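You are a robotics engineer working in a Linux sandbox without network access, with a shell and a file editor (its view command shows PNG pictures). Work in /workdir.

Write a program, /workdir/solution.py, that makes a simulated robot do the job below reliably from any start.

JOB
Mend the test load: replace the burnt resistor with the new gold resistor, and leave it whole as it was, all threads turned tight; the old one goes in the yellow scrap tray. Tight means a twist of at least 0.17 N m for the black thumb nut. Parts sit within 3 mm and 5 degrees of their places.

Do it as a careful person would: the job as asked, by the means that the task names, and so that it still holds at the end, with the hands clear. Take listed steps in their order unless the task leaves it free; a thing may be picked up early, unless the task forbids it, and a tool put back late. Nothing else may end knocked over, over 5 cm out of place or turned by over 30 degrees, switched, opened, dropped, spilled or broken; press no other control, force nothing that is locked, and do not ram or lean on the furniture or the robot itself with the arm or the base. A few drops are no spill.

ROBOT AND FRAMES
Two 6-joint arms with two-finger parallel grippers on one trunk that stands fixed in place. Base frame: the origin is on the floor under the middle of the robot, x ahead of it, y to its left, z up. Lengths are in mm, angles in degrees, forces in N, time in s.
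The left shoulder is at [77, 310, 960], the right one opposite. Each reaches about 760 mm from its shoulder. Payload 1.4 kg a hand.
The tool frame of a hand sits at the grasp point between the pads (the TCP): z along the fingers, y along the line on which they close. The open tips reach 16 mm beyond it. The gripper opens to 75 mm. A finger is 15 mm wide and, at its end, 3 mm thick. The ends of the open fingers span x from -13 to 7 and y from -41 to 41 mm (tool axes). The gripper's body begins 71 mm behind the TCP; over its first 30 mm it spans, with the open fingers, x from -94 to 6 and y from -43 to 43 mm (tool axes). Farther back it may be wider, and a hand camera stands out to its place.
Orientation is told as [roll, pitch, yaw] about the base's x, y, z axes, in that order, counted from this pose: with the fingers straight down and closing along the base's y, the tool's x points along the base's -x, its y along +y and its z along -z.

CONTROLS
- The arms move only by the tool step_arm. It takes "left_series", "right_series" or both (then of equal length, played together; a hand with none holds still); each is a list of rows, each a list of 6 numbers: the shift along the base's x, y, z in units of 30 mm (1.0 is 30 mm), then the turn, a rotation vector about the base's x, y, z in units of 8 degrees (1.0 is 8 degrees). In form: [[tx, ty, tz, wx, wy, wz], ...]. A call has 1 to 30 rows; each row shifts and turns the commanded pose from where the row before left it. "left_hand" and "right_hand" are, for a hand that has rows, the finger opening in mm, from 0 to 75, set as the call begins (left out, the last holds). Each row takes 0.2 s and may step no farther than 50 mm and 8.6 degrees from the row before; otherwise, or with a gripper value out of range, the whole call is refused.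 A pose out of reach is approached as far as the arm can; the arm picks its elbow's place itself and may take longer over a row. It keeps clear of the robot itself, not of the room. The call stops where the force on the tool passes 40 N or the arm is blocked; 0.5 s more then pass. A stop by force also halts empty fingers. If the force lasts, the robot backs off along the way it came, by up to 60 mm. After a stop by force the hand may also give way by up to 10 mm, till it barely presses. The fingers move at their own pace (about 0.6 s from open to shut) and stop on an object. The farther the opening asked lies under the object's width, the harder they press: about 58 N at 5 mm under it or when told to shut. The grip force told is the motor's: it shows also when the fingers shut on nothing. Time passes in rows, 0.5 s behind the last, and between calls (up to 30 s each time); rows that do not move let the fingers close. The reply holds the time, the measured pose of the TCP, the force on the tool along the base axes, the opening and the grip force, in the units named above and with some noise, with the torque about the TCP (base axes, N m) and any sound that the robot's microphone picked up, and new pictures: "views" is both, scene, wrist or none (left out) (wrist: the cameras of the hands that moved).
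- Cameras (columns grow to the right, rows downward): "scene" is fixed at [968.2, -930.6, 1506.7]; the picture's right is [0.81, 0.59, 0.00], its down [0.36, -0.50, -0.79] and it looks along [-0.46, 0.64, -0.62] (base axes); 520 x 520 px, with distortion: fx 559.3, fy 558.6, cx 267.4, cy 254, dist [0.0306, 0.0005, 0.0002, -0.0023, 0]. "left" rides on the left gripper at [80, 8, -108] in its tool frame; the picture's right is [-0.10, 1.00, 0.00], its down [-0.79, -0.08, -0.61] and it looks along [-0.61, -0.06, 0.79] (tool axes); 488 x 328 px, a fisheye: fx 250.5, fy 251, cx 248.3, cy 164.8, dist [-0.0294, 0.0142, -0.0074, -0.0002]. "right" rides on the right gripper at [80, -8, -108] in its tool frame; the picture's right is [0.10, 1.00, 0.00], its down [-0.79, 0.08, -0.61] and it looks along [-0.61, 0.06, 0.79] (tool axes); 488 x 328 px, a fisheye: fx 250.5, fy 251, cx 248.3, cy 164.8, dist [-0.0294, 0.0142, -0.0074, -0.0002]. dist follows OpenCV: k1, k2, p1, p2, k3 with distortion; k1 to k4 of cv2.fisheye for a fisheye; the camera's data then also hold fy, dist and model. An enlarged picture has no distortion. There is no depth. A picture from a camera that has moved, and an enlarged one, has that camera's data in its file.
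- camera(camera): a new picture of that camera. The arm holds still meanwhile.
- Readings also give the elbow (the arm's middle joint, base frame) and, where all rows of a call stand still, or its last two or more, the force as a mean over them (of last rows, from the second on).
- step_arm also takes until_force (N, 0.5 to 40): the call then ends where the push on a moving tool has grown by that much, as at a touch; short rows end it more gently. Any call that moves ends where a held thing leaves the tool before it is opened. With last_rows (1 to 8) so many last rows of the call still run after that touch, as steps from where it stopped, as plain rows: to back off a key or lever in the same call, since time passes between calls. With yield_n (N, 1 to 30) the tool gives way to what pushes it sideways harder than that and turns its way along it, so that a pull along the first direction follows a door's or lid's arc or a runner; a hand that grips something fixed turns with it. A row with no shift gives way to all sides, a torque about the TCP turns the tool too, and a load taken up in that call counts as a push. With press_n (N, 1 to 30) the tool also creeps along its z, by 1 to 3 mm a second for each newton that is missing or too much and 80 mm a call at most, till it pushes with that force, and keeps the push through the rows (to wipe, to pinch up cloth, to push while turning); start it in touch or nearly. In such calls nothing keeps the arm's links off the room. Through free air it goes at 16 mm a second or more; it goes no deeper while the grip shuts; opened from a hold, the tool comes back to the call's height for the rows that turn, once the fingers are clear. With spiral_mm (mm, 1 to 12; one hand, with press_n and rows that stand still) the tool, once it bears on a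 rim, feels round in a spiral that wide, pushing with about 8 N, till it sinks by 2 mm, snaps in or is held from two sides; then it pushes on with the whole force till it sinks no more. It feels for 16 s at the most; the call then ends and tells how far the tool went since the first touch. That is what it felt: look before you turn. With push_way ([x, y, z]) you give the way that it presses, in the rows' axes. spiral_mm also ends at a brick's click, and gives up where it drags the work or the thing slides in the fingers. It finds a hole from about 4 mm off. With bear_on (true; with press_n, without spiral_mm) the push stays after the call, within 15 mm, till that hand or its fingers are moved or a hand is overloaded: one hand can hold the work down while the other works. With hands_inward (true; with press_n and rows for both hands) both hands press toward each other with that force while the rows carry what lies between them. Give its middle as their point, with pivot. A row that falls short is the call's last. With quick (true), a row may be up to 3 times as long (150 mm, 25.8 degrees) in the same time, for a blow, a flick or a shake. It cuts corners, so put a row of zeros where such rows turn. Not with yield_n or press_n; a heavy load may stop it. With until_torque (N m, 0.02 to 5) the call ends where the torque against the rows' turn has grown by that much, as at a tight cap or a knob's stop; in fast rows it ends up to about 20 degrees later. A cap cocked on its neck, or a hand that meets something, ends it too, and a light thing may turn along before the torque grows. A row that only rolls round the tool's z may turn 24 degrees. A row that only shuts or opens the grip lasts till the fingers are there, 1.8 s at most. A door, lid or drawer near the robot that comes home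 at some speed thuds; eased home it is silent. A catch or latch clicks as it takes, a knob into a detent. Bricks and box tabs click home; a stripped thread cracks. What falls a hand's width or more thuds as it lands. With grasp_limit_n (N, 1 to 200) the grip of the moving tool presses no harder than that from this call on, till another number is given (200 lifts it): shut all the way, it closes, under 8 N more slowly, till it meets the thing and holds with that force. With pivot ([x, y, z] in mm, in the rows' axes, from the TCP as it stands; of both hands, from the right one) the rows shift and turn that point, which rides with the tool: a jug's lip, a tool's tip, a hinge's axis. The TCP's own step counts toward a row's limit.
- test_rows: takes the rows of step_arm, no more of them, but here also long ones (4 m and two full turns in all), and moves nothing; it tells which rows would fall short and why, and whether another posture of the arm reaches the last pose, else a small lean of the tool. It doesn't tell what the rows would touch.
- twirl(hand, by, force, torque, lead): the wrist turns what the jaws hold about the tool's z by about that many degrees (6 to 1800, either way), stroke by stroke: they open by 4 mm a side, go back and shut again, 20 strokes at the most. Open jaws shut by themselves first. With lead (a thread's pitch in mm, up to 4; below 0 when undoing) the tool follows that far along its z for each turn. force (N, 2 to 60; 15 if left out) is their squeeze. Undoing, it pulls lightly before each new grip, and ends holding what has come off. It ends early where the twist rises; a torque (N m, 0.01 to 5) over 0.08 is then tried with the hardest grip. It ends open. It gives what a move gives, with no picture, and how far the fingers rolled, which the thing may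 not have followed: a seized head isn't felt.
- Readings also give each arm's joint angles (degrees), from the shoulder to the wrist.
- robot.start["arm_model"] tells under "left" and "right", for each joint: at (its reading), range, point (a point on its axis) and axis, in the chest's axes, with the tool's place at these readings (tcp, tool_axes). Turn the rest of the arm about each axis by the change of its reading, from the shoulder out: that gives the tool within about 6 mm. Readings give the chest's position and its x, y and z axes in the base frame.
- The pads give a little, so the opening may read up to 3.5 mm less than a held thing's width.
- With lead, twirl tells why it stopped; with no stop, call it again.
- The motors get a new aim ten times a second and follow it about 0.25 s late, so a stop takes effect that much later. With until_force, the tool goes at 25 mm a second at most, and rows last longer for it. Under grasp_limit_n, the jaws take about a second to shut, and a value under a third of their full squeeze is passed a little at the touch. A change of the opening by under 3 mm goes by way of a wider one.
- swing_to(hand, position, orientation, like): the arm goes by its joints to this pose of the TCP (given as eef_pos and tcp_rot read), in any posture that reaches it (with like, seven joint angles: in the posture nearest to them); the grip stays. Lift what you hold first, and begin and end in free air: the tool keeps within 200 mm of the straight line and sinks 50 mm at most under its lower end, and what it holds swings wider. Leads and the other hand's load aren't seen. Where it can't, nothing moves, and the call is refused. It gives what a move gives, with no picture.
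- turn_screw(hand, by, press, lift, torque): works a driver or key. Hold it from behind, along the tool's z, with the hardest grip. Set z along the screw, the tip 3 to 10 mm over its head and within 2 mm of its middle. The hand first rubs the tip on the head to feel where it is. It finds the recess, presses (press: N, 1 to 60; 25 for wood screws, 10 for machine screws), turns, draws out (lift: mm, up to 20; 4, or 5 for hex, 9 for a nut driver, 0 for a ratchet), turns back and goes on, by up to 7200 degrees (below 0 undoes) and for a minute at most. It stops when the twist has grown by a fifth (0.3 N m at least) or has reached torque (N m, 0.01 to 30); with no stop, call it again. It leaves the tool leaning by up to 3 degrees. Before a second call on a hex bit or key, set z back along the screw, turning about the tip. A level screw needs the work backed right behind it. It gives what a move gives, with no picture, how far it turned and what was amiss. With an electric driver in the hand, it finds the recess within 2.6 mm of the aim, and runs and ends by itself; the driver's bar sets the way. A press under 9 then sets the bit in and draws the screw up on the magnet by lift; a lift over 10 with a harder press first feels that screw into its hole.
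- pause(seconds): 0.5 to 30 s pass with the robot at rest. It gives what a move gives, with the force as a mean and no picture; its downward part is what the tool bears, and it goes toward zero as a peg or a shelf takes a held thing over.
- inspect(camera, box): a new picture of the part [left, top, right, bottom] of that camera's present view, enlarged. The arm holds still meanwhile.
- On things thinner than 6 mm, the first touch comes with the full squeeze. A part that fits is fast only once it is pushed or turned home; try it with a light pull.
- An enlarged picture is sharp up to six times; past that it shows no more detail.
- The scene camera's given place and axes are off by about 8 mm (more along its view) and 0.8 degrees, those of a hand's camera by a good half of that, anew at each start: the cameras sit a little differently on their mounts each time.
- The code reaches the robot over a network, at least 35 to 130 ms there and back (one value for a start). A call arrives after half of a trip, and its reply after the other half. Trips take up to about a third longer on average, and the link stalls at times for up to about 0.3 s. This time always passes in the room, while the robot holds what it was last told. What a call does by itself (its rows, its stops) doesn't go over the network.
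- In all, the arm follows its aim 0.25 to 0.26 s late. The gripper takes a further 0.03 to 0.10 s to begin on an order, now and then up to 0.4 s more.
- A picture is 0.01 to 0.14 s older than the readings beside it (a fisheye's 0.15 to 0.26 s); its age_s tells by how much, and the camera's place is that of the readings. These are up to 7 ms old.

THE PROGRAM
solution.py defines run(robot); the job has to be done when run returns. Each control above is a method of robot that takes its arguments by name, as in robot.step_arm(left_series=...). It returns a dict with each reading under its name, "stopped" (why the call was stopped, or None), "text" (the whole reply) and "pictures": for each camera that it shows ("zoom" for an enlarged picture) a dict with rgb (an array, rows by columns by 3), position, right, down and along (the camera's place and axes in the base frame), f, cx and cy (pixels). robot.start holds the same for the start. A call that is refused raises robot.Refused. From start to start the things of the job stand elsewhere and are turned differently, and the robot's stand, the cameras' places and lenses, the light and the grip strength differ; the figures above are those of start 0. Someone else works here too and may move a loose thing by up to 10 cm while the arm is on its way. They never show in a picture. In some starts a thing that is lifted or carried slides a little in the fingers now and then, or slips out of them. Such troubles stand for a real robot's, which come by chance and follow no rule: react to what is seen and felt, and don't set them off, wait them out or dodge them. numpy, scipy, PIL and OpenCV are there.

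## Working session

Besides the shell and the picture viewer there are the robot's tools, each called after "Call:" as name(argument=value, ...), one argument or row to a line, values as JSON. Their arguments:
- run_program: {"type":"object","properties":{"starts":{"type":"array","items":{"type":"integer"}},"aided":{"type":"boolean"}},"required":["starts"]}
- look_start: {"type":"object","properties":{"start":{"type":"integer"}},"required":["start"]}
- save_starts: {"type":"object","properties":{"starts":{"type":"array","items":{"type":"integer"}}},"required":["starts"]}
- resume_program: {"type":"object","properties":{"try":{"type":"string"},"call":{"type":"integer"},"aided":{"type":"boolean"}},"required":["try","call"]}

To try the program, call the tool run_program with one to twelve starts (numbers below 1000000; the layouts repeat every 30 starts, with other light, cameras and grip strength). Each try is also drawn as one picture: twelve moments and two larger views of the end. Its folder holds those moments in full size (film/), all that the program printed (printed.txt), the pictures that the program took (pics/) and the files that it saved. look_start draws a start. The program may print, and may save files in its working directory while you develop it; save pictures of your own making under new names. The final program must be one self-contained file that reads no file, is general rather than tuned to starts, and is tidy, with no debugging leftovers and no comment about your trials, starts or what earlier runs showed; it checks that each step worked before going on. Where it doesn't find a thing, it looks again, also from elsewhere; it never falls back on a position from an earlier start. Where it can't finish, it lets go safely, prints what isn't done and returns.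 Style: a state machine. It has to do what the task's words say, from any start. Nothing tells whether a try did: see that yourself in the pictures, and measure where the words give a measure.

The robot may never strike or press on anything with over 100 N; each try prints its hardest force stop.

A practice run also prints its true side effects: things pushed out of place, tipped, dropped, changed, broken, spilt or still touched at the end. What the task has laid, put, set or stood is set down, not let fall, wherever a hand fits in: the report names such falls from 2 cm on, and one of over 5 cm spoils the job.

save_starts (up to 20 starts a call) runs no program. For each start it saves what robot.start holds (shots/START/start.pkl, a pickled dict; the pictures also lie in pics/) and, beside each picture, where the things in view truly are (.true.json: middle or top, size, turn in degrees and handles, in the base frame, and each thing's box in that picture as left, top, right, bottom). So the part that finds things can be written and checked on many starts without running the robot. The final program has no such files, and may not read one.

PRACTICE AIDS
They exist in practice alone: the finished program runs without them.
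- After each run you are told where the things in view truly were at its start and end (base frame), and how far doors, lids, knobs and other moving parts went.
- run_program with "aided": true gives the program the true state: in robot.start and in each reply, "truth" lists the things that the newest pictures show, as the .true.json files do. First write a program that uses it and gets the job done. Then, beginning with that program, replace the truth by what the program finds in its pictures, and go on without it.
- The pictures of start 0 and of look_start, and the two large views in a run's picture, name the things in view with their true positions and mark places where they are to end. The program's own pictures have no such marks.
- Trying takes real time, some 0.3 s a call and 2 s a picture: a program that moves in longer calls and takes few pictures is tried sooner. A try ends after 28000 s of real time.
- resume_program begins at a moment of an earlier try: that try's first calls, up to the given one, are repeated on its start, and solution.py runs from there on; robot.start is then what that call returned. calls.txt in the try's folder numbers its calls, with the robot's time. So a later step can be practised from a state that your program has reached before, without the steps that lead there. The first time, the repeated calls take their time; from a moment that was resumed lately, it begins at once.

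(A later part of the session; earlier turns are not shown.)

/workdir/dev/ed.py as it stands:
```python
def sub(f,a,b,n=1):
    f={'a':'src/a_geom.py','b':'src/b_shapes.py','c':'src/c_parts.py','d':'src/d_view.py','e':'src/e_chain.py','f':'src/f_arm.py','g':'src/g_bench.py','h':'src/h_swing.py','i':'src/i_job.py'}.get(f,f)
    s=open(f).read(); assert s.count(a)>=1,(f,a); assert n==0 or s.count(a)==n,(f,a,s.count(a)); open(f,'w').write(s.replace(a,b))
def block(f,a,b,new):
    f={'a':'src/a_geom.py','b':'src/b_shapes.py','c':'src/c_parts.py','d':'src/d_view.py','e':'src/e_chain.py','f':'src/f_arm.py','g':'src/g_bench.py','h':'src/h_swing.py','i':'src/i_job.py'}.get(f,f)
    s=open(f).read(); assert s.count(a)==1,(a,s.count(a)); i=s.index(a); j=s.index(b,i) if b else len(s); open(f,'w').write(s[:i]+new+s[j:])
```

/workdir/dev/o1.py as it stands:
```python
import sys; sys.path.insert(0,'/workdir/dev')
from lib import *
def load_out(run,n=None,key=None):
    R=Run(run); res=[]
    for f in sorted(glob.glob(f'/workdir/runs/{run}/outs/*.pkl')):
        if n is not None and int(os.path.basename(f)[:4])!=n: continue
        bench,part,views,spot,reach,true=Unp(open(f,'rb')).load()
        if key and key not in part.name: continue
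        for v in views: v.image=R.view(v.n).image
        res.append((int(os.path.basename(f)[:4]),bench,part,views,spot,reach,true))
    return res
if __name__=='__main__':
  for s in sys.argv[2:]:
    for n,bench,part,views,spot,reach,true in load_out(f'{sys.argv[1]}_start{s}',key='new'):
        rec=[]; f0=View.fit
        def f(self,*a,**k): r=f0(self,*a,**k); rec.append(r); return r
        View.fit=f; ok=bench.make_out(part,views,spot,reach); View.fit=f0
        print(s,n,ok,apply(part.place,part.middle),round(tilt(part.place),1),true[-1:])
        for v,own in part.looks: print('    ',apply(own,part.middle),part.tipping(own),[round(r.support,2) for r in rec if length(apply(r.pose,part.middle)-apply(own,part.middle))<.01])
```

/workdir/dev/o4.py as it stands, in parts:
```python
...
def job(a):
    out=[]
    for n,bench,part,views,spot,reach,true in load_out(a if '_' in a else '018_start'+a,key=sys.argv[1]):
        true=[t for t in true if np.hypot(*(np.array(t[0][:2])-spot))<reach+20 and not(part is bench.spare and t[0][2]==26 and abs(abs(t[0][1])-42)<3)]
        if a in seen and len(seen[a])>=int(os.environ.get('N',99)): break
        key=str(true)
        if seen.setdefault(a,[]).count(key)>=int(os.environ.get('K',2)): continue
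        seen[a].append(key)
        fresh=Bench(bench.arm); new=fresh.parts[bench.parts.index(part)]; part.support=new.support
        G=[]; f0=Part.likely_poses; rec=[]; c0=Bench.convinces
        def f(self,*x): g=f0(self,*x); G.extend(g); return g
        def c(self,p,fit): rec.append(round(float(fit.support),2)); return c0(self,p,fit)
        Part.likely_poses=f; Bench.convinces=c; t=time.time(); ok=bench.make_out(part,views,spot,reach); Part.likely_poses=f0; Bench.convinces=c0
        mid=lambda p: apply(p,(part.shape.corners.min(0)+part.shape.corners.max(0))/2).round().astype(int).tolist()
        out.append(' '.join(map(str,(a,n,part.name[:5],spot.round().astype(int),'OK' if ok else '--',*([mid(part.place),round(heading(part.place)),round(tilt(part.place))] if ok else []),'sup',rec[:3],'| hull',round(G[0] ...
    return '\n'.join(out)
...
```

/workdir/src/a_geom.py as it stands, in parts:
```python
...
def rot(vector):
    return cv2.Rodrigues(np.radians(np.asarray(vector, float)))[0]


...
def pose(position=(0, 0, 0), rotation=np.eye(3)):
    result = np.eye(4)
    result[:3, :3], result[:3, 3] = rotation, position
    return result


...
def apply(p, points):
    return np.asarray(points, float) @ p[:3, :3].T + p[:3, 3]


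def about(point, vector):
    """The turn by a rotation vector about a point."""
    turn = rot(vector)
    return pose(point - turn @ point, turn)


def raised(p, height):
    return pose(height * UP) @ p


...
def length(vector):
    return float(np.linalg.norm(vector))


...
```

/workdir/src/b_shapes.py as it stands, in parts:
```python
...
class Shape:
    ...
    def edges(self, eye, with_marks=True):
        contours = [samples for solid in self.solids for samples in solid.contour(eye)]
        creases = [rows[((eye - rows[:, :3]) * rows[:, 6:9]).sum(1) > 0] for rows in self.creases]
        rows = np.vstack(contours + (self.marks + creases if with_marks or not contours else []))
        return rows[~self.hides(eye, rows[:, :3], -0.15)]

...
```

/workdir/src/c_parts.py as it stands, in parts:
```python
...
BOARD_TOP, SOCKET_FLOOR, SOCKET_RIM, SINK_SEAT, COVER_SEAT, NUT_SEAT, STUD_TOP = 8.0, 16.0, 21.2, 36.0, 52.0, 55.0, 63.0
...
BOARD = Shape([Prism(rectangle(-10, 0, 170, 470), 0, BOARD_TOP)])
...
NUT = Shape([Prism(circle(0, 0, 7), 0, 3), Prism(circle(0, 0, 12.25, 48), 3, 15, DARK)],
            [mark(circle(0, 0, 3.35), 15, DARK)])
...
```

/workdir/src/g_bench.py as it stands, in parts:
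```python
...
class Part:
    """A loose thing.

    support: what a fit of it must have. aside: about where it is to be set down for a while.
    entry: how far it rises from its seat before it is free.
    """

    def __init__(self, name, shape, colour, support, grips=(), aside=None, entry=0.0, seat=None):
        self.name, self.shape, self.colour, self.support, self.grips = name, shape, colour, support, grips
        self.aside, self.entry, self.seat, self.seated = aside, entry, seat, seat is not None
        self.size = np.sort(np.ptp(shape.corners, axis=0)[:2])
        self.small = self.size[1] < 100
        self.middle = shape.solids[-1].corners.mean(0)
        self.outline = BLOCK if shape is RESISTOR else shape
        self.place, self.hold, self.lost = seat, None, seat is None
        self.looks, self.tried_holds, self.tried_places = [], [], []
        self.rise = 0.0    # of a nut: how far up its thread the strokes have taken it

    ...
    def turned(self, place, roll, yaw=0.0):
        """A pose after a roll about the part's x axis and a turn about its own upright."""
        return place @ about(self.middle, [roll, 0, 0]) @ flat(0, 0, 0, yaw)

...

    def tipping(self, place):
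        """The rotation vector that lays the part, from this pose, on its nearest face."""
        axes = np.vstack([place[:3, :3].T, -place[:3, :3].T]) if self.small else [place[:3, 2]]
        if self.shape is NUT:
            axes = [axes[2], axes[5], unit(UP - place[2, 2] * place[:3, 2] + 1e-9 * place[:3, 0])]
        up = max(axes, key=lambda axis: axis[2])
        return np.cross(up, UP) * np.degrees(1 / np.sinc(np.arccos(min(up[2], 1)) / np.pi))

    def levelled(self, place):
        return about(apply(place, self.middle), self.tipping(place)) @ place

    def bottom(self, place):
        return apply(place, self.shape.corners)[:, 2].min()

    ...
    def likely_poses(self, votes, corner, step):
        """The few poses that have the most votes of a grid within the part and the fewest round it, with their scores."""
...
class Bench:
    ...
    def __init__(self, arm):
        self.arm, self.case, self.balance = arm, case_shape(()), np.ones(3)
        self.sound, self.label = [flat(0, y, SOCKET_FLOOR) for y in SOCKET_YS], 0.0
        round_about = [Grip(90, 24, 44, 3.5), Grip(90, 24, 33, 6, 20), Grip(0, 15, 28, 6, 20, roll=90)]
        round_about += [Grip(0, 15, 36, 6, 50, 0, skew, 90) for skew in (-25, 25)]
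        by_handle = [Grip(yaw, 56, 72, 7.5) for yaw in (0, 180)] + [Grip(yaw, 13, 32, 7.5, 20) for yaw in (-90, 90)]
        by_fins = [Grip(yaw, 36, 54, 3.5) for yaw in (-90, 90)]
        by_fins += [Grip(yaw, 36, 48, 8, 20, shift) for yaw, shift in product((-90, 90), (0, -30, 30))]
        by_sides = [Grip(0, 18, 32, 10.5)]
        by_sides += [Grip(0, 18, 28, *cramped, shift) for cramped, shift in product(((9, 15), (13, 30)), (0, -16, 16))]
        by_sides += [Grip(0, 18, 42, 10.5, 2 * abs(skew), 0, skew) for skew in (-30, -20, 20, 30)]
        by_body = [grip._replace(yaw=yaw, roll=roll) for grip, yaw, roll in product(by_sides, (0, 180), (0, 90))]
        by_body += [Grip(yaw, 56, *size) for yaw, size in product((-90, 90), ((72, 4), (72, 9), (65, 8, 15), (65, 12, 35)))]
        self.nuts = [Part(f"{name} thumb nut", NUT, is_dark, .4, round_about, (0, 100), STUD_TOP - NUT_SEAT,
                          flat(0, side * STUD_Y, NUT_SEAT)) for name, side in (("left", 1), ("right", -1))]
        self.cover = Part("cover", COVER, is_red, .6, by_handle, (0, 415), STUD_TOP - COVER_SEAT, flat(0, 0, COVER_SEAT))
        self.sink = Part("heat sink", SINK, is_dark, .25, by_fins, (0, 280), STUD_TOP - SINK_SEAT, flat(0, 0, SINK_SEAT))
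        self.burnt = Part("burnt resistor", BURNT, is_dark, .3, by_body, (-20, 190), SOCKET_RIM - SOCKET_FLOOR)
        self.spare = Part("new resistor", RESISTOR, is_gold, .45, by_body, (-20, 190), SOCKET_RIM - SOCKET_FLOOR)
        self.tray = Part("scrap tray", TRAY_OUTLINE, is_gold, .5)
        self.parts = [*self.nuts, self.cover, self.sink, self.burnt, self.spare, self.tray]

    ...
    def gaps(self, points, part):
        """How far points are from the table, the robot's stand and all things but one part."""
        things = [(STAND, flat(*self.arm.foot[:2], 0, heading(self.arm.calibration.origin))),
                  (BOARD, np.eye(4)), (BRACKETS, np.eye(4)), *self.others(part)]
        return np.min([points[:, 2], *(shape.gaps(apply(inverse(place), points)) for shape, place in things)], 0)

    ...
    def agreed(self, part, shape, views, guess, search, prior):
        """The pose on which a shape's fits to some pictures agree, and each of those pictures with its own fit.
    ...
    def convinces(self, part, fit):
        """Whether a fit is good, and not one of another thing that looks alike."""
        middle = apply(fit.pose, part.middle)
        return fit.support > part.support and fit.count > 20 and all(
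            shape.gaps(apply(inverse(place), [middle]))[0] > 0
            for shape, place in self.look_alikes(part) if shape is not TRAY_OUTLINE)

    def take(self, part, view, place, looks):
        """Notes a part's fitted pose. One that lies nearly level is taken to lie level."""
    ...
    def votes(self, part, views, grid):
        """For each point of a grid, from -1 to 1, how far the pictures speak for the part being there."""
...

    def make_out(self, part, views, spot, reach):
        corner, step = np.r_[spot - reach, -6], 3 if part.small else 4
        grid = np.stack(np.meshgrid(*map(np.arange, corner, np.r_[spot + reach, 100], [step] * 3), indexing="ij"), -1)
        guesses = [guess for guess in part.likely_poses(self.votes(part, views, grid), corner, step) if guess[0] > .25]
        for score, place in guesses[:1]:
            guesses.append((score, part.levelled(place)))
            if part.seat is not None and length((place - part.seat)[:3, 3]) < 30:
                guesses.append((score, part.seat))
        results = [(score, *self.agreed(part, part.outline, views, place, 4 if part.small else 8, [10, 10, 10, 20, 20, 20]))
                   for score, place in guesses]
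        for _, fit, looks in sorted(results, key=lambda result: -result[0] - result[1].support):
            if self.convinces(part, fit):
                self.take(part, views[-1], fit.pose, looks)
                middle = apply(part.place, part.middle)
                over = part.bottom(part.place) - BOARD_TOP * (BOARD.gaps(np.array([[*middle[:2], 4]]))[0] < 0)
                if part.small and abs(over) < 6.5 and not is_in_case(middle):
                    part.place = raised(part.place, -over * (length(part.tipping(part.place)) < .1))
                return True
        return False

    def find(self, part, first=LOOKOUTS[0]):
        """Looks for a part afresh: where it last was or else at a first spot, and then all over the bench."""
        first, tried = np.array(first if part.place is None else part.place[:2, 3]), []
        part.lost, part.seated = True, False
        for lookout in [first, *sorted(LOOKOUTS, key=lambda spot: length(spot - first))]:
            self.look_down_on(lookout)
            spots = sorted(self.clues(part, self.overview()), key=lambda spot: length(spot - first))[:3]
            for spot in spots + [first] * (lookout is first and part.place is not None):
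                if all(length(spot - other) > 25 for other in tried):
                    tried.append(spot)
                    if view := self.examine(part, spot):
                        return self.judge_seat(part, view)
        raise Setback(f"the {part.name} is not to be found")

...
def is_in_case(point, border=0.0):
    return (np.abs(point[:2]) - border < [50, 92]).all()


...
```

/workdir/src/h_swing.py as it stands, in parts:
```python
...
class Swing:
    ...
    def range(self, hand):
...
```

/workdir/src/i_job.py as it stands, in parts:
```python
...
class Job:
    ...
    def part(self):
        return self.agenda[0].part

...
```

View /workdir/tmp/a.jpg

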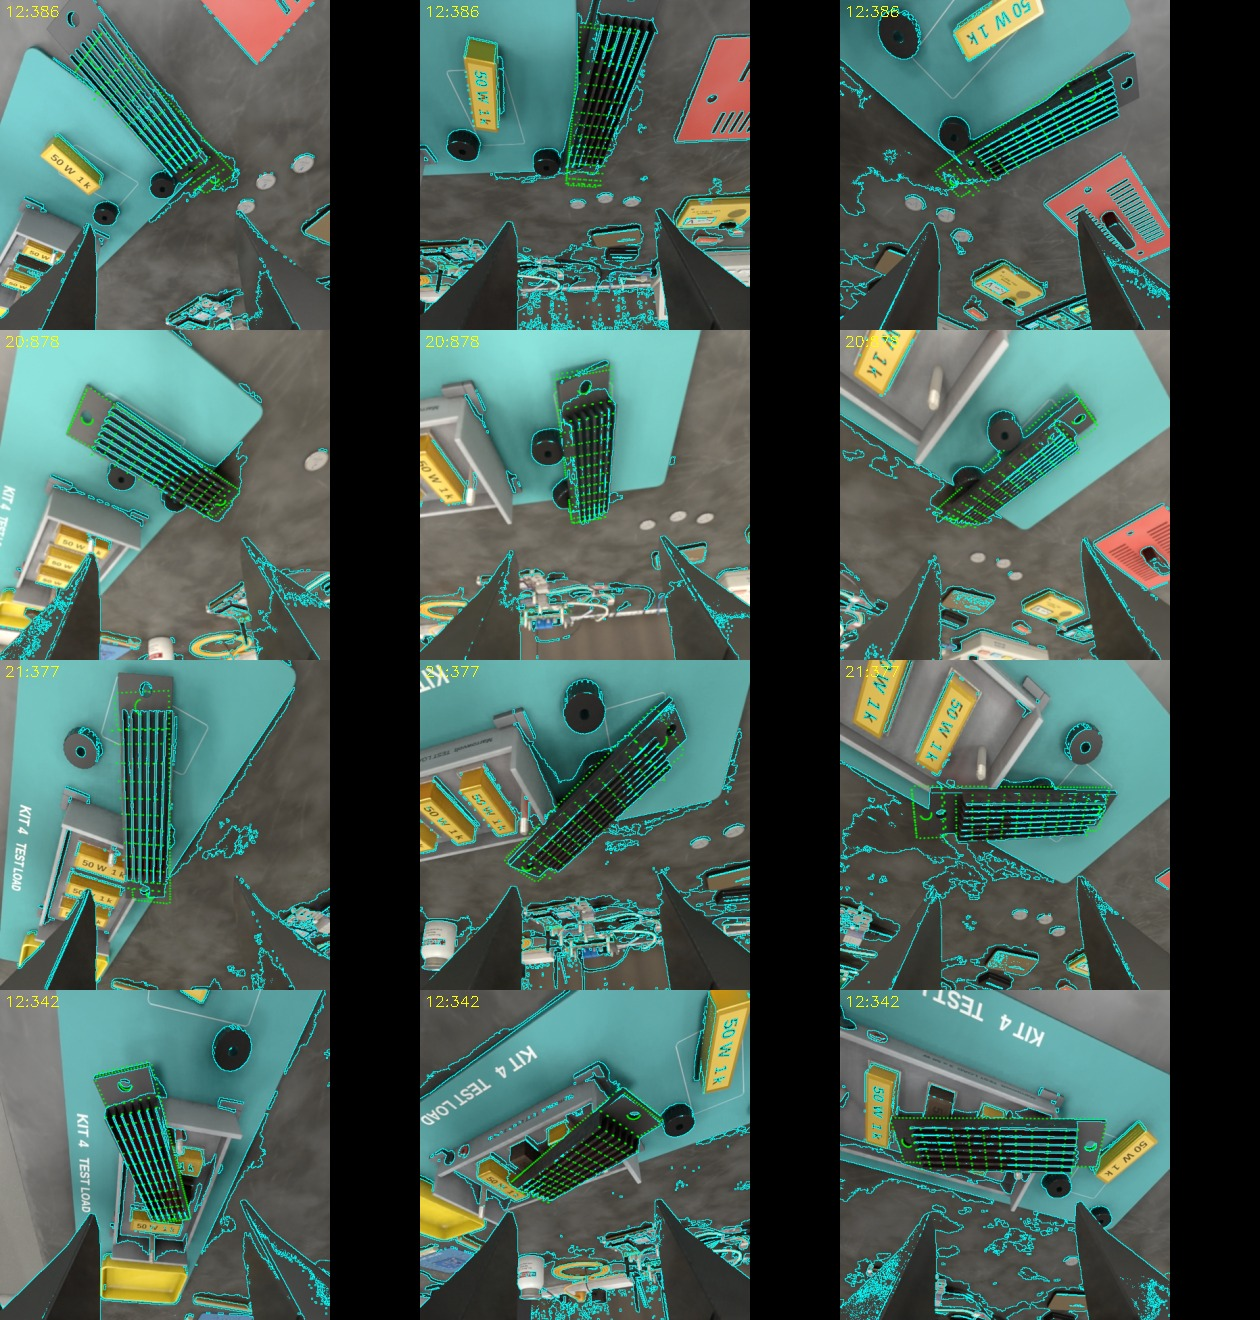

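```bash
cd /workdir; cat > tmp/e.py <<'E'
from ed import sub, block
block('g','    def make_out(self','    def find(self','''    def make_out(self, part, views, spot, reach):
        """Seeks a part's pose in some pictures: roughly by its colour, and then by its edges."""
        corner, step = np.r_[spot - reach, -6], 3 if part.small else 4
        grid = np.stack(np.meshgrid(*map(np.arange, corner, np.r_[spot + reach, 100], [step] * 3), indexing="ij"), -1)
        guesses = [place for score, place in part.likely_poses(self.votes(part, views, grid), corner, step) if score > .45]
        if not guesses:
            return False
        guesses.append(part.levelled(guesses[0]))
        if part.seat is not None and length((guesses[0] - part.seat)[:3, 3]) < 30:
            guesses.append(part.seat)
        results, centre = [], guesses[0]
        for _ in range(3):
            results += [self.agreed(part, part.outline, views, guess, 4 if part.small else 8, [10, 10, 10, 20, 20, 20])
                        for guess in guesses]
            fit, looks = max(results, key=lambda result: result[0].support * self.convinces(part, result[0]) + result[0].support)
            if fit.support > part.sure + .15:
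                break
            guesses, centre = part.neighbours(centre), fit.pose
        if fit.support < part.sure or not self.convinces(part, fit):
            return False
        self.take(part, views[-1], fit.pose, looks)
        middle = apply(part.place, part.middle)
        over = part.bottom(part.place) - BOARD_TOP * (BOARD.gaps(np.array([[*middle[:2], 4]]))[0] < 0)
        if part.small and length(part.tipping(part.place)) < .1 and abs(over) < 6.5 and not is_in_case(middle):
            part.place = raised(part.place, -over)
        return True

''')
sub('g','''    def tipping(self, place):''','''    def neighbours(self, place):
        """Other poses that a part may have if its colour suggests this one."""
        if self.shape is NUT:
            return [pose(apply(place, self.middle), rot([0, 0, yaw]) @ rot([roll, 0, 0])) @ pose(-self.middle)
                    for roll, yaw in product((35, 90), range(0, 360, 45))]
        if self.small:
            return [self.turned(place, roll) for roll in range(0, 91, 18)]
        return [place @ about(self.middle, [0, roll, 0]) @ pose([0, shift, 0])
                for roll, shift in product((0, -18, 18), (0, -13, 13, -26, 26))]

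    def tipping(self, place):''')
sub('g','''    support: what a fit of it must have. aside''','''    supports: what a fit of it must have where it is expected, and where it is sought. aside''')
sub('g','''    def __init__(self, name, shape, colour, support, grips=(), aside=None, entry=0.0, seat=None):
        self.name, self.shape, self.colour, self.support, self.grips = name, shape, colour, support, grips
''','''    def __init__(self, name, shape, colour, supports, grips=(), aside=None, entry=0.0, seat=None):
        self.name, self.shape, self.colour, self.grips = name, shape, colour, grips
        self.support, self.sure = supports
''')
sub('g','NUT, is_dark, .4,','NUT, is_dark, (.4, .5),')
sub('g','COVER, is_red, .6,','COVER, is_red, (.6, .75),')
sub('g','SINK, is_dark, .25,','SINK, is_dark, (.25, .4),')
sub('g','BURNT, is_dark, .3,','BURNT, is_dark, (.3, .4),')
sub('g','RESISTOR, is_gold, .45,','RESISTOR, is_gold, (.4, .45),')
sub('g','TRAY_OUTLINE, is_gold, .5)','TRAY_OUTLINE, is_gold, (.5, .55))')
E
PYTHONPATH=dev python3 tmp/e.py; sed -i 's/part.support=new.support/part.support,part.sure=new.support,new.sure/; s/def c(self,p,fit): rec.append(round(float(fit.support),2)); return c0(self,p,fit)/def c(self,p,fit): rec[:]=sorted({*rec,round(float(fit.support),2)})[::-1]; return c0(self,p,fit)/; s/,.| hull./,"%.0fs"%(time.time()-t),"| hull"/' dev/o4.py; export OMP_NUM_THREADS=1; python3 dev/o4.py sink 12 20 21;  python3 dev/o4.py burnt 17 26; python3 dev/o4.py nut 11 12; K=3 python3 dev/o4.py cover 11 23 27
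```

```text
12 342 heat  [-7 59] OK [-15, 46, 54] 23 9 sup [0.78, 0.32, 0.27] 5s | hull 0.79 [-17, 59, 54] -149 32 | true ([-16, 46, 54], 24, 10)
12 386 heat  [ 26 238] OK [-5, 251, 16] 76 8 sup [0.77, 0.45, 0.3] 12s | hull 0.75 [21, 245, 17] 83 3 | true ([-5, 250, 14], 76, 9)
12 392 heat  [108 548] -- sup [0.39, 0.35, 0.32] 19s | hull 0.48 [111, 584, 13] -11 35 | true
12 407 heat  [115 552] -- sup [] 2s | hull 0.26 [271, 421, 10] 76 28 | true
12 488 heat  [ 18 258] -- sup [0.32, 0.3, 0.29] 22s | hull 0.83 [5, 252, 13] -92 15 | true ([-5, 250, 14], 76, 9)
20 846 heat  [ -3 192] OK [1, 198, 16] 63 0 sup [0.7, 0.6, 0.26] 5s | hull 0.9 [-7, 199, 21] -116 25 | true ([-1, 198, 16], 63, 0)
20 878 heat  [ 32 156] OK [32, 161, 20] 87 26 sup [0.77, 0.43, 0.41] 19s | hull 0.93 [38, 162, 21] 88 5 | true ([29, 162, 23], 86, 27)
20 884 heat  [ 114 -215] -- sup [] 2s | hull 0.24 [-3, -94, 24] 97 54 | true
20 893 heat  [ 6 28] -- sup [0.3, 0.24, 0.23] 10s | hull 0.84 [66, 192, 28] 0 43 | true
20 906 heat  [ 57 157] OK [30, 162, 20] -93 24 sup [0.45, 0.32, 0.26] 19s | hull 0.93 [42, 163, 20] -87 6 | true ([29, 162, 23], 86, 27)
20 939 heat  [ 15 221] OK [2, 216, 16] -90 0 sup [0.7, 0.35, 0.18] 4s | hull 0.81 [9, 216, 19] 89 4 | true ([1, 214, 16], 90, 0)
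21 377 heat  [ 30 114] OK [7, 124, 45] 21 20 sup [0.61, 0.38, 0.37] 12s | hull 0.81 [13, 116, 48] 30 20 | true ([9, 125, 46], 23, 22)
21 393 heat  [ 28 115] OK [11, 124, 45] 20 22 sup [0.77, 0.43, 0.38] 11s | hull 0.78 [12, 125, 41] -155 29 | true ([9, 125, 46], 23, 22)
21 431 heat  [ 115 -204] -- sup [0.31, 0.3, 0.29] 13s | hull 0.56 [244, -293, 27] -7 49 | true
21 439 heat  [107 537] -- sup [0.25, 0.24, 0.23] 17s | hull 0.52 [133, 589, 13] -166 35 | true
17 302 burnt [ -27 -161] OK [-28, -159, 32] -90 23 sup [0.64, 0.57, 0.41] 4s | hull 0.93 [-28, -159, 33] 88 115 | true ([-28, -156, 33], 1, 90)
26 291 burnt [ -53 -217] OK [-55, -207, 44] -20 0 sup [0.61, 0.47, 0.37] 2s | hull 0.98 [-55, -206, 44] -20 24 | true ([-54, -204, 43], 238, 90)
26 313 burnt [ -48 -218] OK [-55, -206, 43] -21 0 sup [0.6, 0.5, 0.48] 2s | hull 0.95 [-56, -206, 44] -20 25 | true ([-54, -204, 43], 238, 90)
26 426 burnt [ -15 -164] OK [-12, -167, 18] -45 0 sup [0.81, 0.74, 0.56] 2s | hull 1.04 [-9, -172, 19] 135 170 | true ([-11, -165, 21], -14, 90)
11 100 left  [  8 147] OK [15, 147, 16] 6 0 sup [0.74, 0.7, 0.61] 2s | hull 1.15 [17, 146, 17] 8 171 | true ([15, 145, 15], 20, 0)
11 188 right [ -7 -84] OK [-22, -55, 62] -37 180 sup [0.81, 0.76, 0.63] 2s | hull 0.98 [-21, -57, 65] -32 143 | true ([-22, -55, 63], -22, 180)
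11 225 right [-35  58] -- sup [0.35, 0.34, 0.32] 6s | hull 0.45 [-41, 73, 42] -97 117 | true
11 241 right [-37  64] -- sup [] 1s | hull 0.44 [-43, 5, 41] -140 46 | true
11 256 right [-66 156] OK [-60, 154, 16] -141 180 sup [0.77, 0.72, 0.65] 2s | hull 1.18 [-60, 154, 17] 38 171 | true ([-60, 154, 15], 80, 180)
12 171 right [75 41] OK [86, 34, 12] -94 90 sup [0.78, 0.71, 0.49] 4s | hull 0.78 [86, 32, 6] 23 17 | true ([83, 33, 12], -5, 90)
12 189 right [95 30] OK [87, 34, 12] -94 90 sup [0.68, 0.65, 0.62] 7s | hull 0.82 [89, 39, 10] -171 73 | true ([83, 33, 12], -5, 90)
11 365 cover [ 2 76] OK [-9, 123, 55] -11 24 sup [0.98, 0.42, 0.32] 5s | hull 0.88 [-9, 121, 56] 166 26 | true ([-9, 122, 55], -11, 24)
11 371 cover [-28 211] OK [-8, 123, 55] -11 24 sup [0.98, 0.67, 0.62] 17s | hull 0.65 [-22, 135, 48] 165 45 | true ([-9, 122, 55], -11, 24)
11 381 cover [ -5 170] -- sup [0.32, 0.29, 0.28] 16s | hull 0.9 [-14, 8, 71] 3 3 | true ([-9, 122, 55], -11, 24)
23 547 cover [ 11 114] OK [-1, 143, 50] -2 20 sup [0.98, 0.41, 0.35] 5s | hull 0.74 [1, 140, 48] -175 19 | true ([-2, 143, 50], -2, 20)
23 558 cover [ 1 55] OK [-1, 143, 49] -2 20 sup [0.99, 0.82, 0.71] 20s | hull 0.6 [2, 139, 44] -169 20 | true ([-2, 143, 50], -2, 20)
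23 571 cover [24 77] OK [-1, 143, 50] -2 20 sup [0.98, 0.36, 0.2] 4s | hull 0.65 [1, 140, 48] 176 21 | true ([-2, 143, 50], -2, 20)
27 219 cover [ -9 262] OK [0, 268, 25] -1 8 sup [0.99, 0.83, 0.79] 13s | hull 1.04 [1, 261, 23] -176 5 | true ([-1, 267, 24], -1, 8)
27 225 cover [ -3 352] OK [0, 267, 25] -1 8 sup [0.99, 0.66, 0.5] 4s | hull 0.85 [-4, 266, 29] 0 11 | true ([-1, 267, 24], -1, 8)
27 241 cover [ 26 228] OK [0, 266, 25] -1 8 sup [0.99, 0.71, 0.68] 14s | hull 0.98 [-2, 257, 28] 0 3 | true ([-1, 267, 24], -1, 8)
```

```bash
cd /workdir && wc -l src/*.py && cat dev/extra.py
```

```text
    90 src/a_geom.py
   129 src/b_shapes.py
    55 src/c_parts.py
   163 src/d_view.py
   146 src/e_chain.py
   209 src/f_arm.py
   655 src/g_bench.py
    89 src/h_swing.py
   470 src/i_job.py
  2006 total
SEED=0
L,R,C,H,B,N,FH,FC,FL,FR='take off the left','take off the right','take off the cover','take out the heat','put the burnt','fit the new','fit the heat','fit the cover','fit the left','fit the right'
DROPS={11:{L:1,R:3,C:2},12:{R:2,H:2,B:2},15:{C:3,H:3,B:3},17:{B:3,N:4},19:{N:6},20:{N:3,FH:3},21:{FH:3,FC:3},23:{FC:2,FL:1,FR:3},26:{B:2,N:2,FH:2,FC:2},27:{C:1,H:1,B:1,N:1},8:{N:3}}.get(START,{})
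exec(open('/workdir/dev/drops.py').read())
```

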